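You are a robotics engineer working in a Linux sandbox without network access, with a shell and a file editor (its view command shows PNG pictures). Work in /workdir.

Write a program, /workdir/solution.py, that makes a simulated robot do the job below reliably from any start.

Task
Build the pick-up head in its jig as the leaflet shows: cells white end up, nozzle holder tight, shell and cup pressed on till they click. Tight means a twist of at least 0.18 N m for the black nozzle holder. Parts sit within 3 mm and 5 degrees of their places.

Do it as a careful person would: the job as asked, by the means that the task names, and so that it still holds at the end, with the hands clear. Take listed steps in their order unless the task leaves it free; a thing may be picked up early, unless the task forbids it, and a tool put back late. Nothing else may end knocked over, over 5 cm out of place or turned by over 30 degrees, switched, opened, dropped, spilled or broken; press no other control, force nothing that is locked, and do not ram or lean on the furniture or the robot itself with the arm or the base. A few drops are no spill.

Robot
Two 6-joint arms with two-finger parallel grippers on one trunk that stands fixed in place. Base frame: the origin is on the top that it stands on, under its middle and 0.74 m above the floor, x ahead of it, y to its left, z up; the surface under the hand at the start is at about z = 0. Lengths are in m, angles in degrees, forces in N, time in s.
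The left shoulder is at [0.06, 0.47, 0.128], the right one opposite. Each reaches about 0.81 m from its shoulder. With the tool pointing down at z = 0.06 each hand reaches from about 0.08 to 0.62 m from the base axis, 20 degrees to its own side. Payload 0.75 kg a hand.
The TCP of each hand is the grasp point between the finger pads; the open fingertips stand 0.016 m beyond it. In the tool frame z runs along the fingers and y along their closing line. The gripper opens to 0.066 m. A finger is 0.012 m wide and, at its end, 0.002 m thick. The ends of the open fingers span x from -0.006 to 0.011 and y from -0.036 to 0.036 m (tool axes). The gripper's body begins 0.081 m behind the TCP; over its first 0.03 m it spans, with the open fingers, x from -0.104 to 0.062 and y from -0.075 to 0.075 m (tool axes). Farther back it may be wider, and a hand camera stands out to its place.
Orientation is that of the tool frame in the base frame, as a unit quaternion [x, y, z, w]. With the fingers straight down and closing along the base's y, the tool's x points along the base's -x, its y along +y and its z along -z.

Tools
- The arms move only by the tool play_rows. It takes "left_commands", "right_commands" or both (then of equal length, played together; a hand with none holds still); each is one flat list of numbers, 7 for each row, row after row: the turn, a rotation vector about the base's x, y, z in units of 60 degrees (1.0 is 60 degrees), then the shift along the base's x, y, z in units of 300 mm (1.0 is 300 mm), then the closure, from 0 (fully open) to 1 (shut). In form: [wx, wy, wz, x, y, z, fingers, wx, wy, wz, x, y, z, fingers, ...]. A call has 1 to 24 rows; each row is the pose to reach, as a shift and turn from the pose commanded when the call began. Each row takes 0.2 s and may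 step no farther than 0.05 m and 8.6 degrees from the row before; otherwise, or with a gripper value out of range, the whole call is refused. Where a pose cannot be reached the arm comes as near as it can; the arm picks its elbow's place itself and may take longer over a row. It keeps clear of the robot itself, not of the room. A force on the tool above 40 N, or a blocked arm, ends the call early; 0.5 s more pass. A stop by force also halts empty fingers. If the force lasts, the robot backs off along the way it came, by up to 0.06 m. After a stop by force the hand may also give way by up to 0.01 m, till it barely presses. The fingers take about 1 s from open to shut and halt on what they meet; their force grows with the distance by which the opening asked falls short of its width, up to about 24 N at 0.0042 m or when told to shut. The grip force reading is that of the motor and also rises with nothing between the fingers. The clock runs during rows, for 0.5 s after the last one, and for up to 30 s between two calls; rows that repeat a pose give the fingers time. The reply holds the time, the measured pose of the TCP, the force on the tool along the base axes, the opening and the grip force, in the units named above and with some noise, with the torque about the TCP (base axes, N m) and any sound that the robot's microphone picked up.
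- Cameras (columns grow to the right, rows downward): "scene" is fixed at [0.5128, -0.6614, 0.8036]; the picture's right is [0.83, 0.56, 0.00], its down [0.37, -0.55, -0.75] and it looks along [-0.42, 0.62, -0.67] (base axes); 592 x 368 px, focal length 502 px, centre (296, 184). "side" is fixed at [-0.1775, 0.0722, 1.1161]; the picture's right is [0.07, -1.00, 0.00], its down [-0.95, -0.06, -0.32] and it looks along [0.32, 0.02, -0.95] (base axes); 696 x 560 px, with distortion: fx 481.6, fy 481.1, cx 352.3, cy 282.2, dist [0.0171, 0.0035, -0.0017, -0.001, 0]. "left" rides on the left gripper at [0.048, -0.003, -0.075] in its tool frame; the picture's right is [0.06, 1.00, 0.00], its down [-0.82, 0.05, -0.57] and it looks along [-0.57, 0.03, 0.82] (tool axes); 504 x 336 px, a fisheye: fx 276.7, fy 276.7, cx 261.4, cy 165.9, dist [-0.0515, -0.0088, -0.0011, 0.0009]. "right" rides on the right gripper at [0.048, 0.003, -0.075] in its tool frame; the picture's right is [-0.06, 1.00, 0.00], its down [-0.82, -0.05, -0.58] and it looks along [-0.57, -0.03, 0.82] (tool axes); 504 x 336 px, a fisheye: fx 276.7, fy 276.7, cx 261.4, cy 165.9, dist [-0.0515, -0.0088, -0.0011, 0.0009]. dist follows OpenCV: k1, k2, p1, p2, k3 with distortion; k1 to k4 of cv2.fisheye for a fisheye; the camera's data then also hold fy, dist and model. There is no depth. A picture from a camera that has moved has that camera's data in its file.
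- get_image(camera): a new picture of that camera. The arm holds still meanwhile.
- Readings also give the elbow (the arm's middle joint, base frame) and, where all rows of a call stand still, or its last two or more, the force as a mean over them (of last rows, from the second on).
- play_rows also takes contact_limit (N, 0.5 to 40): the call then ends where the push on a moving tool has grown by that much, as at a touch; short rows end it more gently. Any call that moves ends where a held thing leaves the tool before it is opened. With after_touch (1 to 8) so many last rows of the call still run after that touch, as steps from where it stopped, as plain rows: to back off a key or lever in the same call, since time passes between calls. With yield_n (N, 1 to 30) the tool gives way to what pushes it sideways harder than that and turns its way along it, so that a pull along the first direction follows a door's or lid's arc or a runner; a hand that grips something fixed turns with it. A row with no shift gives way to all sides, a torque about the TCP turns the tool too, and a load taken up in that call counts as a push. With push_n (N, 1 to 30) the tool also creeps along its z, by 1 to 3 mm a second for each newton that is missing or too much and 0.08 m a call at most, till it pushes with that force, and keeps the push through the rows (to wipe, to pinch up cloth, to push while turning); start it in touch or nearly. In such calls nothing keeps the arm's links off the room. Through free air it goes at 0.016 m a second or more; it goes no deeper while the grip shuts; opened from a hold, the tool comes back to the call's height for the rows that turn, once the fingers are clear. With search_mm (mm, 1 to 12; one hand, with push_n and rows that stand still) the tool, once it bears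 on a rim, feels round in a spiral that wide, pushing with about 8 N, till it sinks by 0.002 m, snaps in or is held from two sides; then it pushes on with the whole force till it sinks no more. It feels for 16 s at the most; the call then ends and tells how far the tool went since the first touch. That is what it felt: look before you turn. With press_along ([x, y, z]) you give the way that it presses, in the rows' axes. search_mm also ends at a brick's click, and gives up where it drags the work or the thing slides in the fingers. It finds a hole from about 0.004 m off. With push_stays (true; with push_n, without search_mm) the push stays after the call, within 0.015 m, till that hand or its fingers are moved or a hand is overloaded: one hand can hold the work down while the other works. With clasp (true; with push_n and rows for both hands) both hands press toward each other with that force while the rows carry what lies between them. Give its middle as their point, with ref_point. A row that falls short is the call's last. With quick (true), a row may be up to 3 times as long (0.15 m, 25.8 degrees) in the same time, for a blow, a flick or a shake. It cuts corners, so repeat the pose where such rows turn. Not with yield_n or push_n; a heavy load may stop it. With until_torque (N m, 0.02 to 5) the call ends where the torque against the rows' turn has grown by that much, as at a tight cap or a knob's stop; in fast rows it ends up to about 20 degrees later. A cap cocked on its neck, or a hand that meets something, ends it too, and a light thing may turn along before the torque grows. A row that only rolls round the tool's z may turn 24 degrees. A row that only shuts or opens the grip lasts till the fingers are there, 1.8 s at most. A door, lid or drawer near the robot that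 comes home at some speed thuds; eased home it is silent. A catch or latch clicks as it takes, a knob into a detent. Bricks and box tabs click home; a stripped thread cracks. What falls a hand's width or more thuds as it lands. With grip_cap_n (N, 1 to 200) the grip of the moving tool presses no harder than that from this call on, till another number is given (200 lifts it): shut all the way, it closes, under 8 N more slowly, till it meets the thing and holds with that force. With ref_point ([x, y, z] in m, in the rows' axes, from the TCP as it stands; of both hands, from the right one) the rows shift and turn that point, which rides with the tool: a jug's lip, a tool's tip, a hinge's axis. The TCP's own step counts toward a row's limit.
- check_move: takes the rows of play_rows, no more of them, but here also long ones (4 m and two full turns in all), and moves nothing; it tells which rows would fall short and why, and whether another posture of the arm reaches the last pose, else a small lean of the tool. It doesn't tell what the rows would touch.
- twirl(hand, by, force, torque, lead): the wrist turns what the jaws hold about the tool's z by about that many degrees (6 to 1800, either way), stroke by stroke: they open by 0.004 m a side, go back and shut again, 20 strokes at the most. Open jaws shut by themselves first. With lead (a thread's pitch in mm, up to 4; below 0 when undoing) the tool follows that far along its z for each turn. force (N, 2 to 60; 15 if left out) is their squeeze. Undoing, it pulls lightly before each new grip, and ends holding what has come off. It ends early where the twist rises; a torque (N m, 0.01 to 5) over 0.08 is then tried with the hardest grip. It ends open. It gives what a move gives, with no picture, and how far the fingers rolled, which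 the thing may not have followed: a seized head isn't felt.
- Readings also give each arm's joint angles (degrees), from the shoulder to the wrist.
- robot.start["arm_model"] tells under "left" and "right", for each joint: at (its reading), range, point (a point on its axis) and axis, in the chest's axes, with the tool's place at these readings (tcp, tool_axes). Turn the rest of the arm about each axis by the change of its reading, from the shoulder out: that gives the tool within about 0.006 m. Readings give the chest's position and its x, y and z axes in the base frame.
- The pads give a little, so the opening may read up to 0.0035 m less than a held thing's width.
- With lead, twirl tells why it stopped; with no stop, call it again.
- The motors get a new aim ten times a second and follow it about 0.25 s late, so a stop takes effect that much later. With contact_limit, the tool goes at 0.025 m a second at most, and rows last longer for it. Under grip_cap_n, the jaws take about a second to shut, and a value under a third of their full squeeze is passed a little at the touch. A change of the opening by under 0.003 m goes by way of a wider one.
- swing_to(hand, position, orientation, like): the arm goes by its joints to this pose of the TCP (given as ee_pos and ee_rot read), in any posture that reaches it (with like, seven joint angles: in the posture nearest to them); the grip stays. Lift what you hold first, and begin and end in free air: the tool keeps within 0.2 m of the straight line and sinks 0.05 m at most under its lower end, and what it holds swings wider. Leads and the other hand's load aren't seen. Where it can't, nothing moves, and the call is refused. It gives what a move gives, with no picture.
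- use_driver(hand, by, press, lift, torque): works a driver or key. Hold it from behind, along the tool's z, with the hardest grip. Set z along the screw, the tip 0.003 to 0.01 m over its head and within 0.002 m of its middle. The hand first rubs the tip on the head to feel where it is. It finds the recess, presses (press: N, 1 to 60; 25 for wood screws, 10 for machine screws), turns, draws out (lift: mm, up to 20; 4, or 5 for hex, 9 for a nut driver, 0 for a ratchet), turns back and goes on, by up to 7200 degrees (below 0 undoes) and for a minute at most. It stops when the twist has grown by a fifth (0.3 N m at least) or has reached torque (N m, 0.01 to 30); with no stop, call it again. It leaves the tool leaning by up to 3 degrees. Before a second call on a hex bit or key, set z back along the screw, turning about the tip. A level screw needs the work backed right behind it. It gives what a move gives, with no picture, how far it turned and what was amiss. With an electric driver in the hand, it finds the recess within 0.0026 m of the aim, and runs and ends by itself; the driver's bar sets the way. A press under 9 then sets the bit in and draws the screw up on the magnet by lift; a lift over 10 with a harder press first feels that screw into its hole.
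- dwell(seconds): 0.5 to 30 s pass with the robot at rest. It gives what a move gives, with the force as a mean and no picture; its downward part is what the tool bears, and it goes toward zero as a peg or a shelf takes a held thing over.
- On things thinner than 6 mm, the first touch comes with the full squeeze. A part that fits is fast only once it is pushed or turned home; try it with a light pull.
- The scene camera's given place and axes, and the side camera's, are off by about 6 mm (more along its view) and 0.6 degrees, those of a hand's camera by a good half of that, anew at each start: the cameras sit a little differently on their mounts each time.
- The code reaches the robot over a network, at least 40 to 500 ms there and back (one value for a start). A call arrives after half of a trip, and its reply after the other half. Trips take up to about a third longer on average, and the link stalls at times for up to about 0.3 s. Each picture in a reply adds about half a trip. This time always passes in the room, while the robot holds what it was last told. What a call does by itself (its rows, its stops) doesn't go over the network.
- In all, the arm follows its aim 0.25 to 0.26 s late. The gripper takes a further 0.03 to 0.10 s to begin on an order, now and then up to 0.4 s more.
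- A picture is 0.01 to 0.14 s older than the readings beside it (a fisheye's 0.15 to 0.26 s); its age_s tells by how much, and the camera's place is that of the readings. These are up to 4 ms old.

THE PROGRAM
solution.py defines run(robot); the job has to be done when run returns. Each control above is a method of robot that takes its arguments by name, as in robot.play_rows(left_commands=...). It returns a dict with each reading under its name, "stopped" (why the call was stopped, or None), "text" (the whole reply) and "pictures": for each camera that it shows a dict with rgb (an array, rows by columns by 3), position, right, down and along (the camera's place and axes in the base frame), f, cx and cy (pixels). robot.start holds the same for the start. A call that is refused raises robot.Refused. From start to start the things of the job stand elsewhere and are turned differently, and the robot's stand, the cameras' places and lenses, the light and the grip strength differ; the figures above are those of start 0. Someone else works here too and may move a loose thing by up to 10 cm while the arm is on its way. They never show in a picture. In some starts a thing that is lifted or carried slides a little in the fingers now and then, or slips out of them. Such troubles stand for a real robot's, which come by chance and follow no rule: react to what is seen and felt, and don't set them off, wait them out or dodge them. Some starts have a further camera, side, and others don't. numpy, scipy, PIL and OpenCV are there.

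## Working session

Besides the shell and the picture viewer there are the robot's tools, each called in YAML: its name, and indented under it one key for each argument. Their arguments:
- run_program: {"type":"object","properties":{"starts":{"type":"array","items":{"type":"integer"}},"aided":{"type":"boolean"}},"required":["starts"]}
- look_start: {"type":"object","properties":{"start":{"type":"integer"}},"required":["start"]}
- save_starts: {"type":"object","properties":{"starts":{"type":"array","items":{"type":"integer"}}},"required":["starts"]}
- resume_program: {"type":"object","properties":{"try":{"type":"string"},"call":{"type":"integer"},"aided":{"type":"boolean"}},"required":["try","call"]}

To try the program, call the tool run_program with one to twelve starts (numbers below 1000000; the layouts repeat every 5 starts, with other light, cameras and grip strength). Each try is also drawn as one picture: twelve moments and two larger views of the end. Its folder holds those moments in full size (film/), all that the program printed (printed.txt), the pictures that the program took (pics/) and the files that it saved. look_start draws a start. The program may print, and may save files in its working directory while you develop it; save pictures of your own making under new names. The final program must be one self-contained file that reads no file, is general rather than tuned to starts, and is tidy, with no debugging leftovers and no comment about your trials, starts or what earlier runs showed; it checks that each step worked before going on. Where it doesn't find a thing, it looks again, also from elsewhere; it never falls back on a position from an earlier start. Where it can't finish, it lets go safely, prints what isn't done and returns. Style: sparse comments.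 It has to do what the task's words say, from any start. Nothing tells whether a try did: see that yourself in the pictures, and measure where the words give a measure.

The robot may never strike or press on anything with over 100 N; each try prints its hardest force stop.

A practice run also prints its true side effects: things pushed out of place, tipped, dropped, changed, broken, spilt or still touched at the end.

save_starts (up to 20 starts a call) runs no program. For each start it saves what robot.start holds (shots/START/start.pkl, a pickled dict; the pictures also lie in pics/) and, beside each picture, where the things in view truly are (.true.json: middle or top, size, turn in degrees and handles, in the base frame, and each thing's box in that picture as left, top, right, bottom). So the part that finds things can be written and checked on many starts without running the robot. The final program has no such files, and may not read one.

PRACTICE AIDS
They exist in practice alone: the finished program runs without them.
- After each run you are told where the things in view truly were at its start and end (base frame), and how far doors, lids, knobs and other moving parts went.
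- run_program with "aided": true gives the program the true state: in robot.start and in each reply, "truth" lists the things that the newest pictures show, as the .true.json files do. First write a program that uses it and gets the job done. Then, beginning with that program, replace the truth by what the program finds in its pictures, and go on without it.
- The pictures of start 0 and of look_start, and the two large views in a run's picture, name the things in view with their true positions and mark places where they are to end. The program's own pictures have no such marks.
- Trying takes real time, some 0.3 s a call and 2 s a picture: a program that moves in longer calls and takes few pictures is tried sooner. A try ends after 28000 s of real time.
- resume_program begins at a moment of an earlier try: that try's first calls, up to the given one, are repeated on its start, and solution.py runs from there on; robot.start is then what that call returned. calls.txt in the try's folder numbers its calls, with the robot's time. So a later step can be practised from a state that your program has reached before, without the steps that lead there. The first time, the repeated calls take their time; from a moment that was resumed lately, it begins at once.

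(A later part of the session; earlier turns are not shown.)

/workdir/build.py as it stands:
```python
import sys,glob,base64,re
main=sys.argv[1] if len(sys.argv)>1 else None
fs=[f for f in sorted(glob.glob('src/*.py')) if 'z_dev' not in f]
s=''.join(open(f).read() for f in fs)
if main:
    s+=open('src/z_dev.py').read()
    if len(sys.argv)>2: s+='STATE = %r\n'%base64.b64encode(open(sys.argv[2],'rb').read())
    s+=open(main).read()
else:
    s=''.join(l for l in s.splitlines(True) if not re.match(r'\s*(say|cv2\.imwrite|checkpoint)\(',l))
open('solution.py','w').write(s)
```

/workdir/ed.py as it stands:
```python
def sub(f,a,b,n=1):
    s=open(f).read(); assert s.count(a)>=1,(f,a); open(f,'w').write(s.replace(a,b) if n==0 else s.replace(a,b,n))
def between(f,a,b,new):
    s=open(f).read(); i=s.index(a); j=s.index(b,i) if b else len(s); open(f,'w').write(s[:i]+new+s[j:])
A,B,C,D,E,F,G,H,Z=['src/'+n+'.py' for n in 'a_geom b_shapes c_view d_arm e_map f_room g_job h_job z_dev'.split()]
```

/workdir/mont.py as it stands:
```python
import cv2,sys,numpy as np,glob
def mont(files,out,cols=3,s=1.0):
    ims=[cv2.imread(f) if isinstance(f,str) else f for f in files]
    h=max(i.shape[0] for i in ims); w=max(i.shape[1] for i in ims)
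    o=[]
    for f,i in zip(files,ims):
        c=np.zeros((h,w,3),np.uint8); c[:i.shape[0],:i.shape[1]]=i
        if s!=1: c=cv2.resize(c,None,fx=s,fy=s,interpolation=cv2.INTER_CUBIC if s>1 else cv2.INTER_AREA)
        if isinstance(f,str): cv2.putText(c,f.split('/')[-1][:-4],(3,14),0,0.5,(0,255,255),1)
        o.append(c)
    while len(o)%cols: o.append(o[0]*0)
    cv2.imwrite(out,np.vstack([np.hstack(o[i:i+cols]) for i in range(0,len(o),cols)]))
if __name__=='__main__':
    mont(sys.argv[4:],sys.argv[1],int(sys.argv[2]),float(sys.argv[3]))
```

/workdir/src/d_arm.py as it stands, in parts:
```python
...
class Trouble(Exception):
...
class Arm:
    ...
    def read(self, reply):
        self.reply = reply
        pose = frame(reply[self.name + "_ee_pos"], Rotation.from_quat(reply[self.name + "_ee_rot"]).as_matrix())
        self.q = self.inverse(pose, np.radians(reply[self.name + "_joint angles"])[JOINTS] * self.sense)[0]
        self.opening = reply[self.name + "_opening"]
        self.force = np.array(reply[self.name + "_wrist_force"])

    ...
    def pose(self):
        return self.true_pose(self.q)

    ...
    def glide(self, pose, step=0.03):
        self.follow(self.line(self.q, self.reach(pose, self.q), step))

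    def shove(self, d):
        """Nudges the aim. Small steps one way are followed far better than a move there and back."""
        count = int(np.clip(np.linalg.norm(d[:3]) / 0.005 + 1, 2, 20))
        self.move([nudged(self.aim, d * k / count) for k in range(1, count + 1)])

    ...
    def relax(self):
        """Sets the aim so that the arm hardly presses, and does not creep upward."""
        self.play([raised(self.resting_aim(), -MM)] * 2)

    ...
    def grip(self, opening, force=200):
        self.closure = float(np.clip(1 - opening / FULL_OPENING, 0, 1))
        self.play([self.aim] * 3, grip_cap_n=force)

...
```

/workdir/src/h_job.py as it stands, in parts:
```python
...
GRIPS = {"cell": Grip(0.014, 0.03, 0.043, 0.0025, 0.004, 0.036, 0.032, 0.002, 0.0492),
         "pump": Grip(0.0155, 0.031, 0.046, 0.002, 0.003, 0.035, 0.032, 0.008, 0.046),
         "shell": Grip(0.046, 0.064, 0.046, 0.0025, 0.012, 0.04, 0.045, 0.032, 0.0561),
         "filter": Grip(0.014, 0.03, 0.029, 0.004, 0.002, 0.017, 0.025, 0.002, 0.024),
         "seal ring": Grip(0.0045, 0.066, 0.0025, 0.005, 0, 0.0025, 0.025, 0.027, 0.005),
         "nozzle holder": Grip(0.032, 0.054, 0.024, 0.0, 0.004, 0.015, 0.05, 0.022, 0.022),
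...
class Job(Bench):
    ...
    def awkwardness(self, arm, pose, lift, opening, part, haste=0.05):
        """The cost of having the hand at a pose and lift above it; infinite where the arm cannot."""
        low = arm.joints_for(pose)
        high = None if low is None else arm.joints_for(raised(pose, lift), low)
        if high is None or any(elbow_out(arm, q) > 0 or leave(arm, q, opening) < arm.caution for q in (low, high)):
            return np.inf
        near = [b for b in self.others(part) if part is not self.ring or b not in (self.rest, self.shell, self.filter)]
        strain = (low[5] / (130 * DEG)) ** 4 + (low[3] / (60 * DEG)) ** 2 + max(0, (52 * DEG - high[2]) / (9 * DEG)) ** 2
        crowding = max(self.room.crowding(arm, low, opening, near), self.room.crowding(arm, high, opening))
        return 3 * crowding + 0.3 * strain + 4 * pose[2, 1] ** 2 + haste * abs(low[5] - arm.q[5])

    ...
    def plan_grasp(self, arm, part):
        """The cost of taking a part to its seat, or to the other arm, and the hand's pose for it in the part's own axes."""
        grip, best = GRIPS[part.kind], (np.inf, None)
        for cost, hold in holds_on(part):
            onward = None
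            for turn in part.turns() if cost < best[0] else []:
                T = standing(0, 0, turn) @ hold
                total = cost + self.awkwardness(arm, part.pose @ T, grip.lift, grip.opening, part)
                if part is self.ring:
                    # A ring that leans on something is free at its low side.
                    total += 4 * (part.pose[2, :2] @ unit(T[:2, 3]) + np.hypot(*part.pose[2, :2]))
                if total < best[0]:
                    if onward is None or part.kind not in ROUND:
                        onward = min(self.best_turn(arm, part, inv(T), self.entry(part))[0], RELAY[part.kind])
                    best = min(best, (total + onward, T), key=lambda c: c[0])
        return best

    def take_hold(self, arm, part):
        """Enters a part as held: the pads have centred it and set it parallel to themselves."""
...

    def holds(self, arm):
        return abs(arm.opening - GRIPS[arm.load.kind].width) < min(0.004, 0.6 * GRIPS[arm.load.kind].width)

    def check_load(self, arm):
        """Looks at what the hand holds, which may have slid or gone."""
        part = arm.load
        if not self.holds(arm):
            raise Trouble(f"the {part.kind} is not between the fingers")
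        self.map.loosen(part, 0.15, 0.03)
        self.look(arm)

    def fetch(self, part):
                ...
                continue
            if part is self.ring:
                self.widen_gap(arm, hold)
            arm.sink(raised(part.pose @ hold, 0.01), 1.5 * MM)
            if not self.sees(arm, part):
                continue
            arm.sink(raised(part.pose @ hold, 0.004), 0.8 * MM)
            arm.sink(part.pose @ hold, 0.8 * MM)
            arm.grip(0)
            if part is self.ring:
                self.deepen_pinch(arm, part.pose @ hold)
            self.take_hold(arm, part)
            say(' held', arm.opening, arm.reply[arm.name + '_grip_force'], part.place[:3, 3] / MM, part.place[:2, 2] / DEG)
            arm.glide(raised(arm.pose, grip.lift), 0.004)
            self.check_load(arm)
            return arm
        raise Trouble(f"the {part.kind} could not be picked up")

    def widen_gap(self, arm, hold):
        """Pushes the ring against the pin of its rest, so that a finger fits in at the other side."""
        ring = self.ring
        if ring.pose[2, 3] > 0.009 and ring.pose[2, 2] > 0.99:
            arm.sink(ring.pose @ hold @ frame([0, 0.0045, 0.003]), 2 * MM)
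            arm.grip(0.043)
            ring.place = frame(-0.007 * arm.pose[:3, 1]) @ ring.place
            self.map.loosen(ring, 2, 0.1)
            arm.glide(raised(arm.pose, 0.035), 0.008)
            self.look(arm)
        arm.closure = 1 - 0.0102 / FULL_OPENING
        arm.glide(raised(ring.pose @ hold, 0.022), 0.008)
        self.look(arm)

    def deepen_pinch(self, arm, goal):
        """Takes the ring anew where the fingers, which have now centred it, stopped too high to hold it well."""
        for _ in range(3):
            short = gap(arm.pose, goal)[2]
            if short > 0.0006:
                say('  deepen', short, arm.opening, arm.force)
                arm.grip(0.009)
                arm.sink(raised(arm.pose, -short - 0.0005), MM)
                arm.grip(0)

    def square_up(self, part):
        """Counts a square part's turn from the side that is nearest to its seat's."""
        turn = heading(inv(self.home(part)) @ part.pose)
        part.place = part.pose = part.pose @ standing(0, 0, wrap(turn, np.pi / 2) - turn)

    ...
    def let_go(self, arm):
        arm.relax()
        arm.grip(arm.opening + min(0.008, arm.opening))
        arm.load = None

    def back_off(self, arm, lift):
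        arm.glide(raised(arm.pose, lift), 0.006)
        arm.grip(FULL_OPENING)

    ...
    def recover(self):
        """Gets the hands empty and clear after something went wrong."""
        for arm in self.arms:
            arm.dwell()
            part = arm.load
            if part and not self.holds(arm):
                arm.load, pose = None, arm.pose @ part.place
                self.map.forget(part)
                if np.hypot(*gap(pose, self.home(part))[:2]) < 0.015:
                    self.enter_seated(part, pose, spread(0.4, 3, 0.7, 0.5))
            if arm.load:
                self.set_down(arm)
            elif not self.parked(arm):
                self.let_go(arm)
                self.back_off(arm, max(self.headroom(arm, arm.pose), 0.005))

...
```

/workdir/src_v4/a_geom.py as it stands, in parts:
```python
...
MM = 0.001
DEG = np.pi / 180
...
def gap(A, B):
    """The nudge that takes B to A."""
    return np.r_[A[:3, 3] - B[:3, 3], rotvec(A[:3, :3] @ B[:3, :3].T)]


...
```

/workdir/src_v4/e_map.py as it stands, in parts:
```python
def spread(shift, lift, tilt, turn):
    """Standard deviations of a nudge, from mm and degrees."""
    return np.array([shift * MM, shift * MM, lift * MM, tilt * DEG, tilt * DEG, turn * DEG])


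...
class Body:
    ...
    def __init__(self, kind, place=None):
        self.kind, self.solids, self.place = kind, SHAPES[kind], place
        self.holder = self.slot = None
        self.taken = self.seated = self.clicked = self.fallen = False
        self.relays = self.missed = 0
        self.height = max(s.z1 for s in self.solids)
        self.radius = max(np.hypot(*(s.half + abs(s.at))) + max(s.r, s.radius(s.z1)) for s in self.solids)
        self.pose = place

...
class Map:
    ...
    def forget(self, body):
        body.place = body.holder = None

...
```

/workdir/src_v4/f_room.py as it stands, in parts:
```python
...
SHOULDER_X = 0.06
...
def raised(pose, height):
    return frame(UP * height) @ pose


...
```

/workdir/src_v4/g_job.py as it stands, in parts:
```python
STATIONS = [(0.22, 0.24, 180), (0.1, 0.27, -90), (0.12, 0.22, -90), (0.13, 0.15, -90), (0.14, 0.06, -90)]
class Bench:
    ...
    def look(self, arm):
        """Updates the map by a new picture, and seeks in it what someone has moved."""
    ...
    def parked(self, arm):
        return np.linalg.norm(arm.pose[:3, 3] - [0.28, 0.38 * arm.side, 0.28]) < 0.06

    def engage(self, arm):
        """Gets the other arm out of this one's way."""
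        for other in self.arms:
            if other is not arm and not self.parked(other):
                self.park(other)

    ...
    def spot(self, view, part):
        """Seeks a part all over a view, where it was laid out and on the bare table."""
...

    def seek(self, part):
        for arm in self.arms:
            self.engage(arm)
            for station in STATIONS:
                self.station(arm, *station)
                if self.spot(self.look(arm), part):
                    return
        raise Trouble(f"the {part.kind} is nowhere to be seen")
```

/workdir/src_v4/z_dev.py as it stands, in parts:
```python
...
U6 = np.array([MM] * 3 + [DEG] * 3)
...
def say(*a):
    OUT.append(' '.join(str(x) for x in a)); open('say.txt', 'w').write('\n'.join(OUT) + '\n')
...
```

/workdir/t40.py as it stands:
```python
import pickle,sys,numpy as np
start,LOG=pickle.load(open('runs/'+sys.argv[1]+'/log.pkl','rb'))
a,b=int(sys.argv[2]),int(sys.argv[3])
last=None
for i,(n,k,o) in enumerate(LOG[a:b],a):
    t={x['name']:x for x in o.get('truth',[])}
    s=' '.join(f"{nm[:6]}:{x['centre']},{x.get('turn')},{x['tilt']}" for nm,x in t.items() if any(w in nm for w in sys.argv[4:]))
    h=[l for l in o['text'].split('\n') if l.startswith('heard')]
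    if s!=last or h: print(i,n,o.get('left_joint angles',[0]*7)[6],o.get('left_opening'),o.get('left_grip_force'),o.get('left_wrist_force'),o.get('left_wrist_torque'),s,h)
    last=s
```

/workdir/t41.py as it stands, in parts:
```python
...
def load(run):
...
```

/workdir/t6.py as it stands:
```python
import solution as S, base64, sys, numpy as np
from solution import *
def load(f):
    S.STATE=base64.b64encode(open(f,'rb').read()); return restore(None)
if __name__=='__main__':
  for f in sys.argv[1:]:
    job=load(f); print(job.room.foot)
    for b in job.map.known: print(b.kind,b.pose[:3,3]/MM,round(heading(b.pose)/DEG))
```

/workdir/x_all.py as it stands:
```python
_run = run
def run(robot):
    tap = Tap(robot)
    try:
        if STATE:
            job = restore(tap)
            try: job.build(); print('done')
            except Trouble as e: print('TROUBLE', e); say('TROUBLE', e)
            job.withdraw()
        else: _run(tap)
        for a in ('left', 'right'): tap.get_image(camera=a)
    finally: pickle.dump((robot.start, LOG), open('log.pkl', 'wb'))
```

```bash
cd /workdir && python3 mont.py v/a.png 3 0.66 runs/047_start20/o05{7,8,9}.jpg runs/047_start20/o060.jpg runs/047_start22/o05{7,8,9}.jpg runs/047_start22/o060.jpg runs/047_start22/o070.jpg;  python3 t40.py 047_start20 268 312 ring rest | cut -c1-200; python3 t40.py 047_start22 268 298 ring rest | cut -c1-200;  awk '/look60/{f=1} /look61/{f=0} f' runs/047_start2[02]/say.txt | cut -c1-120
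```

```text
268 play_rows 7.4 0.066 0.0 [0.0, -2.1, 2.7] [0.19, -0.03, -0.02] green :[0.171, -0.023, 0.015],None,0 seal r:[0.171, -0.023, 0.008],None,0 []
273 play_rows 6.6 0.043 0.1 [-1.1, 2.5, 1.7] [-0.09, 0.01, 0.02] green :[0.165, -0.025, 0.015],None,0 seal r:[0.166, -0.025, 0.008],None,0 []
285 play_rows 7.6 0.0101 0.2 [0.0, 0.0, 3.7] [0.16, -0.06, 0.0] green :[0.165, -0.026, 0.015],None,0 seal r:[0.166, -0.025, 0.008],None,0 []
286 play_rows 7.6 0.0101 0.1 [-0.8, 3.5, 3.5] [0.05, -0.06, -0.01] green :[0.165, -0.026, 0.014],None,0 seal r:[0.166, -0.025, 0.008],None,0 []
287 play_rows 7.6 0.0101 0.1 [-0.5, 4.2, 3.8] [0.13, -0.03, 0.0] green :[0.165, -0.026, 0.015],None,0 seal r:[0.166, -0.025, 0.008],None,0 []
288 play_rows 8.1 0.0101 0.5 [1.2, -3.6, 7.5] [0.19, 0.04, 0.04] green :[0.165, -0.028, 0.014],None,0 seal r:[0.166, -0.027, 0.008],None,0 []
290 play_rows 7.8 0.0101 0.2 [0.9, -2.1, 6.8] [-0.08, -0.12, -0.01] green :[0.164, -0.028, 0.014],None,0 seal r:[0.166, -0.027, 0.008],None,0 []
292 play_rows 7.7 0.0101 0.6 [3.5, -7.2, 8.5] [0.22, -0.02, 0.02] green :[0.164, -0.028, 0.014],None,0 seal r:[0.165, -0.027, 0.008],None,0 []
293 play_rows 7.7 0.0053 22.7 [2.0, -1.6, 6.0] [-0.13, 0.06, 0.0] green :[0.165, -0.028, 0.014],None,0 seal r:[0.163, -0.027, 0.008],None,0 []
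294 play_rows 7.7 0.0084 0.0 [1.6, -6.4, 8.2] [0.15, -0.03, 0.02] green :[0.163, -0.028, 0.014],None,0 seal r:[0.161, -0.028, 0.008],None,0 []
295 play_rows 7.7 0.005 23.0 [0.4, -0.6, 5.7] [-0.15, 0.0, -0.04] green :[0.162, -0.028, 0.014],None,0 seal r:[0.16, -0.028, 0.008],None,0 []
296 play_rows 7.7 0.0079 0.0 [0.9, -6.1, 8.0] [0.16, 0.0, 0.0] green :[0.16, -0.028, 0.014],None,0 seal r:[0.158, -0.028, 0.008],None,0 []
299 play_rows 7.7 0.005 23.1 [-0.5, -0.3, 7.6] [-0.05, 0.02, -0.03] green :[0.16, -0.027, 0.014],None,0 seal r:[0.158, -0.028, 0.008],None,0 []
300 play_rows 7.7 0.0082 0.0 [1.0, -3.1, 10.1] [0.19, 0.02, 0.03] green :[0.161, -0.027, 0.014],None,0 seal r:[0.158, -0.028, 0.008],None,0 []
301 play_rows 7.7 0.0 17.0 [0.2, 1.1, 8.6] [-0.02, 0.03, -0.02] green :[0.16, -0.028, 0.014],None,0 seal r:[0.158, -0.029, 0.008],None,0 []
302 play_rows 7.5 0.0 17.5 [-0.3, -0.8, -3.3] [-0.13, 0.01, 0.0] green :[0.16, -0.028, 0.015],None,0 seal r:[0.158, -0.028, 0.008],None,0 []
268 get_image 0 None None None None green :[0.033, -0.097, 0.015],None,0 seal r:[0.033, -0.097, 0.008],None,0 []
272 play_rows -5.9 0.066 0.1 [-1.1, 0.2, 0.3] [-0.05, -0.06, -0.01] green :[0.04, -0.097, 0.015],None,0 seal r:[0.038, -0.097, 0.008],None,0 []
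284 play_rows -5.9 0.066 0.0 [-1.1, -0.5, -1.0] [0.0, -0.03, 0.02] green :[0.04, -0.097, 0.015],None,1 seal r:[0.038, -0.097, 0.008],None,0 []
285 play_rows -5.9 0.066 0.0 [-0.9, 0.4, -0.6] [-0.02, -0.05, -0.02] green :[0.04, -0.097, 0.015],None,5 seal r:[0.038, -0.097, 0.008],None,0 []
286 play_rows -5.9 0.066 0.0 [-0.9, 0.3, -0.4] [-0.03, -0.05, 0.01] green :[0.042, -0.097, 0.015],None,13 seal r:[0.038, -0.097, 0.008],None,0 []
287 play_rows -5.9 0.066 0.1 [0.0, 0.0, 0.1] [0.01, -0.02, -0.05] green :[0.042, -0.097, 0.015],None,14 seal r:[0.038, -0.097, 0.008],None,0 []
294 play_rows -5.9 0.066 0.0 [-0.1, 0.7, 0.0] [0.0, -0.02, 0.03] green :[0.042, -0.097, 0.015],None,14 []
297 get_image 0 None None None None green :[0.042, -0.097, 0.015],None,14 seal r:[0.038, -0.097, 0.008],None,0 []
 look60 c282 [ 0.08  0.05 -0.18  0.01 -0.01  0.05] jig:0.76 seal:0.77 cup:0.94 
  sink [-1.05  0.07  4.07 -0.06  0.06  0.17] [ 0.5 -3.   2.2]
  sink [-0.95 -0.42  3.67 -0.12 -0.04  0.17] [-0.5  0.   1.3]
  sink [ 1.64 -0.57  1.5  -0.29 -0.09  0.19] [-0.2 -1.4  2.4]
  sink [ 1.21  1.18 -1.41  0.42  0.11  0.28] [-0.2  5.1 -0.3]
  sink [ 1.23  0.88 -1.58  0.25  0.08  0.04] [0.  0.  3.7]
  sink [ 1.13  0.78 -1.68  0.25  0.08  0.04] [-0.8  3.5  3.5]
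  sink [ 1.13  0.68 -1.68  0.25  0.08  0.04] [-0.5  4.2  3.8]
  sink [ 1.04 -0.99 -1.63 -0.19 -0.15  0.3 ] [ 1.2 -3.6  7.5]
  sink [ 1.04 -1.09 -1.62 -0.19 -0.15  0.3 ] [ 0.8 -3.   7.1]
  sink [ 0.95 -1.09 -1.6  -0.36 -0.19 -0.1 ] [ 0.9 -2.1  6.8]
  sink [ 0.85 -1.09 -1.6  -0.36 -0.19 -0.1 ] [ 1.5 -1.   4.7]
  deepen 0.0023968654653769295 0.0053 [ 2.  -1.6  6. ]
  deepen 0.002590444971205419 0.005 [ 0.4 -0.6  5.7]
  sink [-0.   -0.    3.09 -0.   -0.   -0.  ] [ 0.9 -6.1  8. ]
  sink [-0.    0.01  3.08 -0.06 -0.09  0.  ] [ 0.4 -2.5  7.4]
  deepen 0.0025404423789011643 0.005 [-0.5 -0.3  7.6]
 held 0.0 17.0 [ 4.71 15.2  22.05] [-0.36 -0.  ]
TROUBLE the seal ring is not between the fingers call 303
  route 1 [0.3] 24
 look60 c280 [-0.05  0.   -0.16  0.   -0.02  0.  ] seal:0.73 
  sink [-0.17 -1.38  5.63 -0.45  0.04  0.24] [ 0.6 -2.   1.3]
  sink [ 0.55  0.21  3.73 -0.12  0.02  0.08] [-0.2  0.5  2.3]
  sink [ 0.85  0.5   1.93 -0.05 -0.07  0.08] [0.3 1.4 2.2]
  sink [ 0.85  0.5   0.73 -0.05 -0.07  0.08] [-1.2  1.   3.1]
  sink [ 0.74  0.1  -0.57 -0.05 -0.07 -0.08] [0.5 1.5 1.4]
  sink [ 0.74  0.1   3.43 -0.05 -0.07 -0.08] [0.5 1.5 1.4]
  sink [ 1.04  0.1   1.73 -0.05 -0.07 -0.08] [0.  1.2 2. ]
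  sink [ 0.64  0.31  0.34  0.36 -0.02 -0.32] [0.3 2.  2.5]
 held 0.0 20.5 [ 5.14 15.2  19.  ] [-0.32  0.  ]
TROUBLE the seal ring is not between the fingers call 288
  route 1 [0.3] 15
  route 1 [0.3] 23
```

View /workdir/v/a.png

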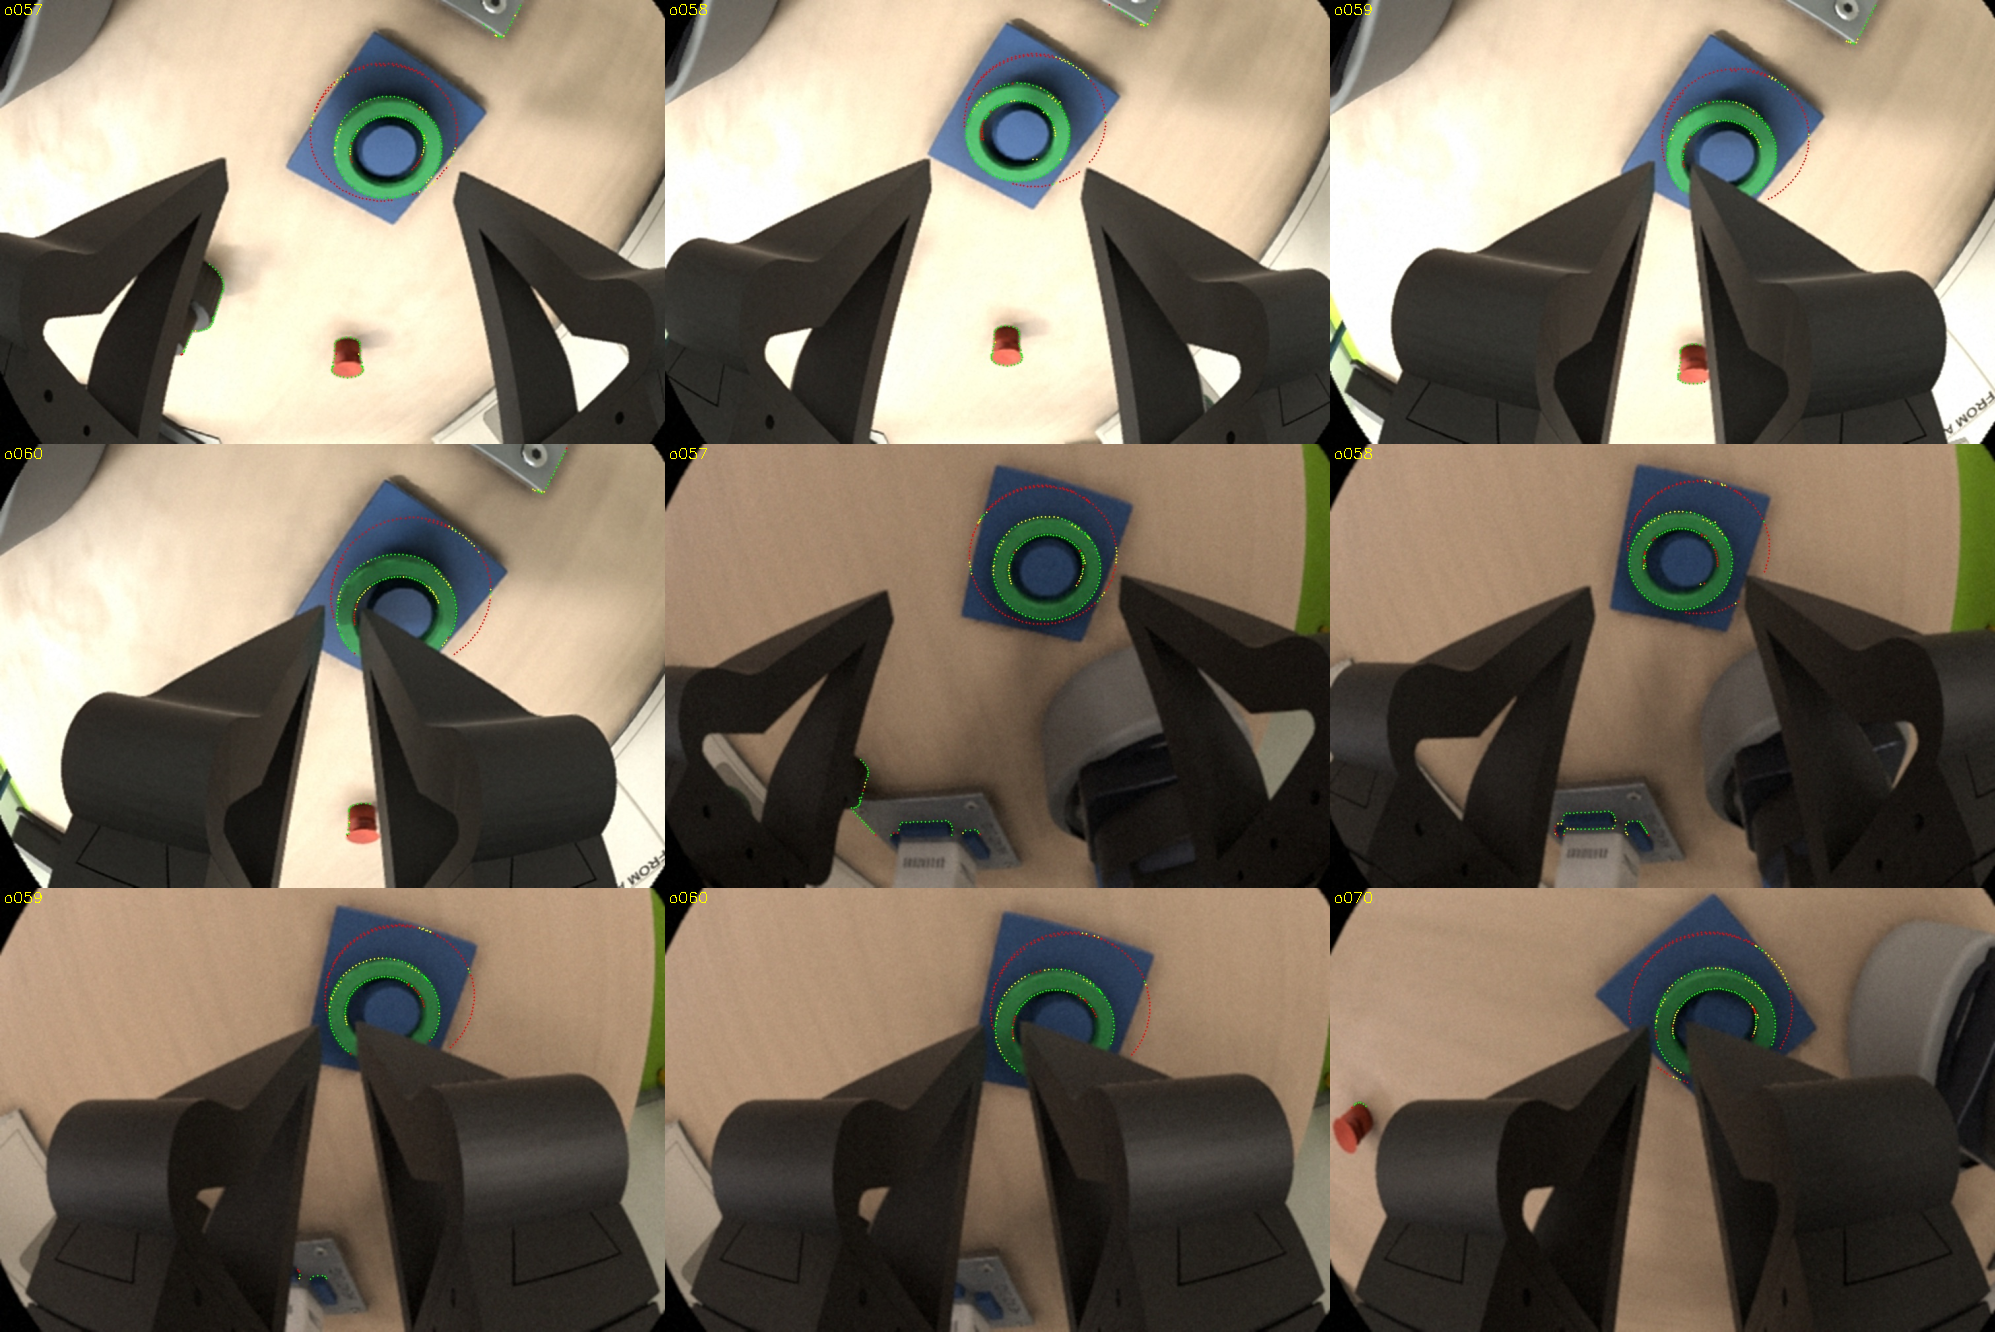

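```bash
cd /workdir && grep -l "left the tool\|not between the fingers" runs/0[34]*/say.txt | while read f; do echo "$f: $(grep -h "left the tool\|not between the fingers" $f | cut -c1-60 | sort | uniq -c | tr -s ' \n' ' ')"; done; cat > t42.py <<'E'
import glob,re,numpy as np,sys
for run in sorted(glob.glob('runs/04[3-9]*')+glob.glob('runs/0[5-9]*')):
    try: lines=open(run+'/say.txt').read().split('\n')
    except: continue
    kind=None; prev=None; n=0
    for l in lines:
        if l.startswith('pick'): kind=l.split()[1]; prev=None; n=0
        m=re.search(r'held .*?\[(.*?)\] \[(.*?)\]',l)
        if m:
            v=np.array(m.group(1).split()+m.group(2).split(),float); n+=1
            if prev is not None and (abs(v-prev)[:3].max()>2.5 or abs(v-prev)[3:].max()>3): print(run[5:],kind,n,l.split()[0],np.round(v-prev,1))
            prev=v
E
python3 t42.py; grep -h " held 0.00[0-9]" runs/04[3-7]*/say.txt | awk '{gsub(/[][]/," "); print $2,$3,$6}' | sort -k3 -n | tr '\n' ';'
```

```text
runs/041_start14/say.txt:  1 TROUBLE the left arm was stopped (stopped in row 5 (left han 
runs/041_start3/say.txt:  1 TROUBLE the right arm was stopped (stopped in row 5 (right h 
runs/043_start3/say.txt:  1 TROUBLE the seal ring is not between the fingers call 307 
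runs/044_start7/say.txt:  1 TROUBLE the seal ring is not between the fingers call 324 
runs/046_start19/say.txt:  1 TROUBLE the seal ring is not between the fingers call 546 
runs/047_start20/say.txt:  1 TROUBLE the seal ring is not between the fingers call 303 
runs/047_start22/say.txt:  1 TROUBLE the seal ring is not between the fingers call 288 
runs/047_start26/say.txt:  1 TROUBLE the cell is not between the fingers call 1490 1 TROUBLE the cell is not between the fingers call 1526 1 TROUBLE the right arm was stopped (stopped in row 3 (right h 
043_start12 shell 7 look47 [ 3.8 -1.1 -1.  -4.2  2.8]
043_start2 cell 5 look28 [-2.9  0.1 -4.1 -0.9  0.1]
043_start2 shell 7 look76 [  9.2   0.4  -0.  -14.6  -0.3]
043_start2 seal 2 look91 [-2.9 -0.3 -0.2  1.5  0.2]
043_start3 pump 3 look33 [ 0.8 -0.   3.6 -2.3  0. ]
043_start7 cell 5 look26 [ 3.2 -0.1  9.9 -2.9 -0.2]
043_start7 cell 6 look27 [-14.7   0.2  25.2  -0.5   0.2]
043_start9 seal 3 look63 [ 1.8 -0.6 -0.5  3.1 -1.1]
044_start16 shell 3 look44 [ 2.2  0.   4.7 -1.9  0. ]
044_start3 cell 6 look28 [ 2.9 -0.  -1.4 -3.5  0. ]
044_start7 shell 4 look45 [-4.   0.3  2.4  2.8 -0.4]
046_start3 shell 3 look43 [ 0.9  0.   2.9 -0.4 -0. ]
047_start21 shell 4 look48 [ 1.4  0.2  2.9 -1.5 -0.2]
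047_start25 pump 6 look37 [-1.6  0.  -1.2  3.8 -0. ]
047_start26 cell 22 look63 [ 1.  -3.4 -1.3 -1.8  0.2]
047_start26 cell 21 look90 [ 1.6 -3.3 -1.4  0.3  0.5]
047_start26 cell 5 look123 [16.2 -0.7 34.5 -8.9 -0.6]
047_start26 cell 6 look124 [28.   0.9 -8.8 -7.3 -0.4]
047_start28 cell 6 look28 [ 2.5 -0.  -1.  -3.2  0. ]
0.0054 33.1 16.17;0.0056 20.6 16.45;0.0055 29.1 16.77;0.0055 32.7 16.81;0.0056 22.5 16.81;0.0054 25.2 16.86;0.0058 19.6 16.96;0.0054 33.2 16.97;0.0057 20.9 17.02;0.0055 32.5 17.15;0.0058 24.8 17.2;0.004 32.9 17.23;0.0043 27.3 17.27;0.0057 22.2 17.37;0.0058 24.5 17.47;0.0058 25.4 17.57;0.0055 24.6 17.66;0.0055 33.2 17.67;0.0058 25.1 17.72;0.0058 25.2 17.74;0.0057 21.0 17.76;0.0057 20.5 17.78;0.0057 21.1 17.8;0.0055 31.7 17.87;0.0057 21.9 17.88;0.0057 20.8 17.92;0.0058 24.9 18.11;0.0057 21.2 18.15;0.0056 28.8 18.24;0.0056 25.9 18.47;0.0058 25.1 18.65;0.0058 25.5 18.65;0.0055 33.0 18.69;0.0056 28.5 18.7;0.0056 24.2 18.71;0.0054 25.1 18.75;0.0046 32.5 18.77;0.0054 32.1 18.84;0.0057 20.9 18.87;0.0058 25.4 18.92;0.0055 26.3 19.02;0.0055 31.9 19.04;0.0057 21.1 19.21;0.0055 32.3 19.32;0.0057 20.4 19.36;0.0054 30.6 19.4;0.0055 22.7 19.41;0.0057 20.7 20.26;0.0058 24.9 20.35;0.0055 25.2 20.55;0.0056 29.1 21.03;0.0053 32.0 21.38;
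```

```bash
cd /workdir && python3 - <<'E'
import pickle,numpy as np
st,L=pickle.load(open('runs/047_start26/log.pkl','rb'))
for i in list(range(1476,1491))+list(range(1556,1575)):
    n,k,o=L[i]
    if n=='get_image': print(i,n); continue
    a='left' if 'left_commands' in k else 'right'
    print(i,n,a,len(k.get(a+'_commands',[]))//7,o[a+'_ee_pos'],o[a+'_joint angles'],o[a+'_opening'],o[a+'_wrist_force'],[l[:200] for l in o['text'].split('\n') if 'short' in l or 'stopped' in l or 'heard' in l])
print(st['arm_model']['left']['range'])
E
```

```text
1476 play_rows right 3 [0.1528, -0.1644, 0.0269] [72.7, -5.6, 0.0, 153.7, 175.7, 9.0, -175.4] 0.0306 [-1.0, -0.8, 1.3] []
1477 play_rows right 3 [0.1527, -0.1635, 0.0256] [72.7, -5.1, 0.0, 153.7, 175.8, 9.6, -175.6] 0.0306 [-0.2, -0.1, 2.4] []
1478 play_rows right 3 [0.1531, -0.1638, 0.0247] [72.7, -4.9, 0.0, 153.7, 176.4, 9.8, -176.3] 0.0306 [0.4, -0.4, 3.9] []
1479 play_rows right 3 [0.153, -0.1642, 0.0234] [72.7, -4.7, 0.0, 153.8, 176.4, 10.1, -176.4] 0.0306 [0.8, 0.7, 2.3] []
1480 play_rows right 3 [0.1526, -0.1658, 0.0223] [72.5, -4.7, 0.0, 153.8, 174.4, 9.6, -174.6] 0.0129 [-1.2, -0.6, 1.9] []
1481 dwell right 0 [0.1526, -0.1658, 0.0223] [72.5, -4.7, 0.0, 153.8, 174.4, 9.6, -174.6] 0.0129 [-1.0, -0.3, 1.8] []
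1482 dwell right 0 [0.1527, -0.1658, 0.0223] [72.5, -4.6, 0.0, 153.8, 174.4, 9.6, -174.6] 0.0129 [-1.2, 0.2, 0.3] []
1483 play_rows right 21 [0.1463, -0.0876, 0.1068] [72.6, -8.2, 0.0, 138.8, 81.1, 9.2, -37.4] 0.0129 [-0.8, -3.2, 0.2] []
1484 play_rows right 21 [0.1498, 0.0428, 0.1266] [72.7, 11.7, 0.0, 112.0, 77.1, 20.0, 38.3] 0.0131 [-1.0, -4.4, -0.3] []
1485 play_rows right 15 [0.1531, 0.1331, 0.131] [74.9, 26.9, 0.0, 84.6, 44.9, 28.4, 122.7] 0.0131 [-1.3, -5.0, 0.3] []
1486 get_image
1487 play_rows right 4 [0.1543, 0.1314, 0.1066] [74.7, 28.5, 0.0, 87.1, 51.5, 25.6, 115.7] 0.0131 [-0.3, 0.8, 2.4] []
1488 get_image
1489 play_rows right 4 [0.1552, 0.1317, 0.0842] [74.7, 30.5, 0.0, 88.8, 58.4, 23.1, 108.1] 0.0 [0.3, 0.9, 2.5] []
1490 dwell right 0 [0.1552, 0.1315, 0.0837] [74.7, 30.5, 0.0, 88.8, 58.4, 23.1, 108.1] 0.0 [-0.1, -0.1, 2.4] []
1556 play_rows left 3 [0.1495, 0.0942, 0.0274] [72.8, 32.2, 0.0, 86.7, 7.4, 87.4, -17.1] 0.0299 [-0.7, 1.9, 2.0] []
1557 play_rows left 3 [0.1497, 0.0935, 0.027] [72.8, 32.2, 0.0, 86.7, 7.4, 87.2, -17.1] 0.0299 [-0.1, 0.8, 1.3] []
1558 play_rows left 3 [0.15, 0.0934, 0.0269] [72.7, 32.2, 0.0, 86.7, 7.4, 87.1, -17.1] 0.0122 [0.3, 0.0, 2.7] []
1559 play_rows left 10 [0.15, 0.0929, 0.0567] [72.8, 29.9, 0.0, 84.6, 7.4, 91.7, -16.4] 0.0122 [0.6, -0.3, -3.8] []
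1560 get_image
1561 play_rows left 21 [0.1145, 0.0565, 0.1514] [83.5, -8.9, 0.0, 126.2, -6.2, 19.1, 3.0] 0.0122 [1.0, -5.9, -0.9] []
1562 play_rows left 6 [0.1081, 0.0477, 0.1541] [83.2, -9.1, 0.0, 131.8, 11.9, 3.6, -15.2] 0.0122 [-0.1, -0.8, 1.6] ["left hand out of reach, approached as far as the arm can: row 3 (row 3: the arm can't take that pose from this posture; short by 0.006 m and 2.0 degrees)"]
1563 dwell right 0 [0.2783, -0.3826, 0.2786] [20.2, -22.6, 0.0, 103.0, 1.9, 99.7, -10.0] 0.066 [-0.1, 0.4, -0.1] []
1564 play_rows left 12 [0.112, 0.0585, 0.1431] [82.7, -9.7, 0.0, 134.6, 6.2, 1.6, -9.3] 0.0122 [-0.1, -5.1, -0.5] ["left hand out of reach, approached as far as the arm can: row 2 (row 2: the arm can't take that pose from this posture; short by 0.007 m and 1.0 degrees)"]
1565 dwell right 0 [0.2783, -0.3826, 0.2786] [20.2, -22.6, 0.0, 103.0, 1.9, 99.7, -10.0] 0.066 [0.8, 0.6, -0.1] []
1566 play_rows left 11 [0.127, 0.0879, 0.1536] [80.3, -16.3, 0.0, 139.9, -27.6, 0.9, 24.0] 0.0122 [1.4, -4.9, 0.4] ["left hand out of reach, approached as far as the arm can: row 4 (row 4: the arm can't take that pose from this posture; short by 0.009 m and 3.0 degrees)"]
1567 dwell right 0 [0.2783, -0.3826, 0.2786] [20.2, -22.6, 0.0, 103.0, 1.9, 99.7, -10.0] 0.066 [-0.6, 0.1, -0.4] []
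1568 play_rows left 11 [0.1268, 0.089, 0.1535] [80.2, -16.4, 0.0, 140.0, -27.7, 0.9, 24.0] 0.0122 [1.6, -3.1, -1.5] ["left hand out of reach, approached as far as the arm can: row 2 (row 2: the arm can't take that pose from this posture; short by 0.01 m and 7.0 degrees)"]
1569 dwell right 0 [0.2783, -0.3826, 0.2786] [20.2, -22.6, 0.0, 103.0, 1.9, 99.7, -10.0] 0.066 [-0.3, -0.4, -0.7] []
1570 play_rows left 11 [0.1279, 0.09, 0.153] [80.2, -16.5, 0.0, 140.1, -29.9, 1.2, 26.5] 0.0122 [2.4, -4.6, -1.9] ["left hand out of reach, approached as far as the arm can: row 2 (row 2: the arm can't take that pose from this posture; short by 0.009 m and 7.0 degrees)"]
1571 play_rows left 3 [0.1285, 0.0903, 0.1528] [80.1, -16.5, 0.0, 140.2, -37.6, 1.1, 34.2] 0.012 [0.9, -4.9, 0.6] []
1572 play_rows left 3 [0.1285, 0.0904, 0.1526] [80.1, -16.5, 0.0, 140.3, -44.4, 1.0, 41.0] 0.012 [-1.0, -1.6, 1.3] []
1573 play_rows left 3 [0.128, 0.0902, 0.151] [80.2, -16.3, 0.0, 140.4, -54.1, 1.0, 50.7] 0.012 [0.1, 0.2, 0.7] []
1574 play_rows left 3 [0.1278, 0.0901, 0.1493] [80.3, -16.0, 0.0, 140.4, -61.1, 1.0, 57.9] 0.012 [1.1, -0.5, 0.8] []
[[-175.0, 175.0], [-104.0, 70.0], [0.0, 0.0], [2.0, 178.0], [-175.0, 175.0], [-105.0, 126.0], [-175.0, 175.0]]
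```

```bash
cd /workdir && python3 mont.py v/a.png 2 1.2 start0/pics/000_side.png start0/pics/000_scene.png; ls runs/046_start19/film | head -20; ls shots | tr '\n' ' '; cat mont.py
```

```text
00_0s.png
01_46s.png
02_103s.png
03_149s.png
04_212s.png
05_295s.png
06_452s.png
07_624s.png
08_772s.png
09_908s.png
10_1125s.png
11_1295s.png
0 1 10 11 12 13 14 15 16 17 18 19 2 3 4 5 6 7 8 9 import cv2,sys,numpy as np,glob
def mont(files,out,cols=3,s=1.0):
    ims=[cv2.imread(f) if isinstance(f,str) else f for f in files]
    h=max(i.shape[0] for i in ims); w=max(i.shape[1] for i in ims)
    o=[]
    for f,i in zip(files,ims):
        c=np.zeros((h,w,3),np.uint8); c[:i.shape[0],:i.shape[1]]=i
        if s!=1: c=cv2.resize(c,None,fx=s,fy=s,interpolation=cv2.INTER_CUBIC if s>1 else cv2.INTER_AREA)
        if isinstance(f,str): cv2.putText(c,f.split('/')[-1][:-4],(3,14),0,0.5,(0,255,255),1)
        o.append(c)
    while len(o)%cols: o.append(o[0]*0)
    cv2.imwrite(out,np.vstack([np.hstack(o[i:i+cols]) for i in range(0,len(o),cols)]))
if __name__=='__main__':
    mont(sys.argv[4:],sys.argv[1],int(sys.argv[2]),float(sys.argv[3]))
```

View /workdir/v/a.png

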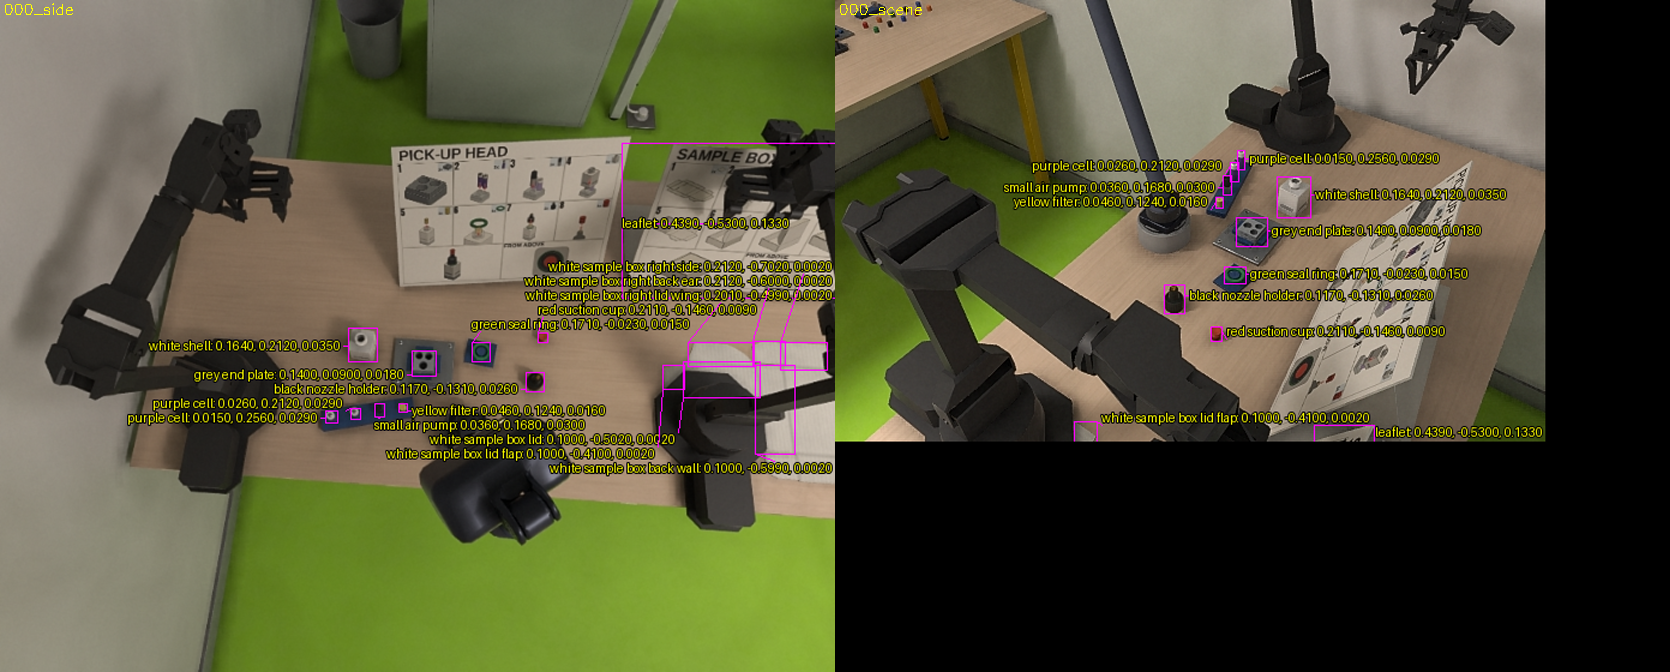

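```bash
cd /workdir && cat > e1.py <<'E'
from ed import *
sub(H,"""        strain = (low[5] / (130 * DEG)) ** 4 + (low[3] / (60 * DEG)) ** 2 + max(0, (52 * DEG - high[2]) / (9 * DEG)) ** 2
""","""        strain = (low[5] / (130 * DEG)) ** 4 + (low[3] / (60 * DEG)) ** 2 + max(0, (52 * DEG - high[2]) / (9 * DEG)) ** 2
        strain += max(0, (35 * DEG - low[4]) / (4 * DEG)) ** 2
""")
sub(H,"""                if part is self.ring:
                    # A ring that leans""","""                total += sum(3 * (np.linalg.norm(gap(part.pose @ T, miss) / spread(20, 20, 25, 25)) < 1) for miss in part.bad_holds)
                if part is self.ring:
                    # A ring that leans""")
sub(E,"self.relays = self.missed = 0","self.relays, self.missed, self.bad_holds = 0, 0, []")
between(H,"    def holds(self, arm):","    def check_load(",'''    def holds(self, arm, part):
        return abs(arm.opening - GRIPS[part.kind].width) < min(0.0027, 0.6 * GRIPS[part.kind].width)

''')
sub(H,"if not self.holds(arm):","if not self.holds(arm, part):")
sub(H,"if part and not self.holds(arm):","if part and not self.holds(arm, part):")
between(H,"            arm.grip(0)\n            if part is self.ring:","    def widen_gap(",'''            if self.close_on(arm, part, part.pose @ hold):
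                self.take_hold(arm, part)
                say(' held', arm.opening, arm.reply[arm.name + '_grip_force'], part.place[:3, 3] / MM, part.place[:2, 2] / DEG)
                arm.glide(raised(arm.pose, grip.lift), 0.004)
                self.check_load(arm)
                return arm
            say(' MISSED', gap(arm.pose, part.pose @ hold) / U6, arm.opening, arm.force)
            part.bad_holds.append(arm.pose)
            self.map.forget(part)
            self.let_go(arm)
            self.back_off(arm, grip.lift + 0.025)
        raise Trouble(f"the {part.kind} could not be picked up")

    def close_on(self, arm, part, goal):
        """Shuts the fingers on a part. False if something has stopped them too high, or if they miss it."""
        lying = part.pose[2, 2] < 0.7
        if lying and arm.force[2] < 5:
            arm.shove(np.r_[0, 0, -0.003, 0, 0, 0])
            arm.relax()
        if gap(arm.pose, goal)[2] > (0.0007 if part is self.ring else 0.002 if lying else 0.004):
            return False
        arm.grip(0)
        return self.holds(arm, part)

''')
between(H,"    def deepen_pinch(","    def square_up(","")
between(G,"    def seek(self",None,'''    def seek(self, part):
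        """Looks for a part from where the hands are, and then from all over the bench."""
        for arm in sorted(self.arms, key=self.parked):
            if not self.parked(arm) and self.spot(self.look(arm), part):
                return
            self.engage(arm)
            for station in STATIONS[::-1] + [(SHOULDER_X + 0.12 * self.room.side, 0.2, -90)]:
                self.station(arm, *station)
                if self.spot(self.look(arm), part):
                    return
        raise Trouble(f"the {part.kind} is nowhere to be seen")
''')
E
python3 e1.py; python3 build.py x_all.py; grep -h "^ held" runs/04[3-7]*/say.txt | awk '{print $2}' | sort -n | uniq -c | awk '{printf "%s:%s ",$2,$1}'; cat t36.py
```

```text
0.0:5 0.004:1 0.0043:1 0.0046:1 0.0053:1 0.0054:6 0.0055:12 0.0056:7 0.0057:12 0.0058:11 0.011:1 0.0122:1 0.0124:1 0.0125:14 0.0126:15 0.0127:2 0.0128:3 0.0129:8 0.013:17 0.0131:25 0.0132:35 0.0133:7 0.0144:7 0.0145:13 0.0146:12 0.0147:13 0.0148:14 0.0149:5 0.015:1 0.0309:2 0.031:5 0.0311:4 0.0312:3 0.0313:2 0.0314:5 0.0315:2 0.0316:1 0.0318:2 0.0319:2 0.032:1 0.0447:1 0.0448:13 0.0449:14 0.045:2 0.0451:7 from t6 import *
S.say=lambda *a:None
for f in sys.argv[1:]:
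  job=load(f); print(f)
  for part in job.parts:
    if part is job.shell: job.square_up(part)
    for arm in job.arms:
        c,h=job.plan_grasp(arm,part)
        if h is not None: print('  ',part.kind,arm.name,'%.2f'%c,'lean %.0f'%(np.arccos(-h[2,2])/DEG),'seat %.2f'%job.best_turn(arm,part,inv(h),job.entry(part))[0],end=';')
    print()
    job.enter_seated(part,job.home(part),spread(.1,.1,.1,.1)); part.taken=True
  a,h,s=job.plan_strokes(); print('strokes',a.name,s/DEG)
```

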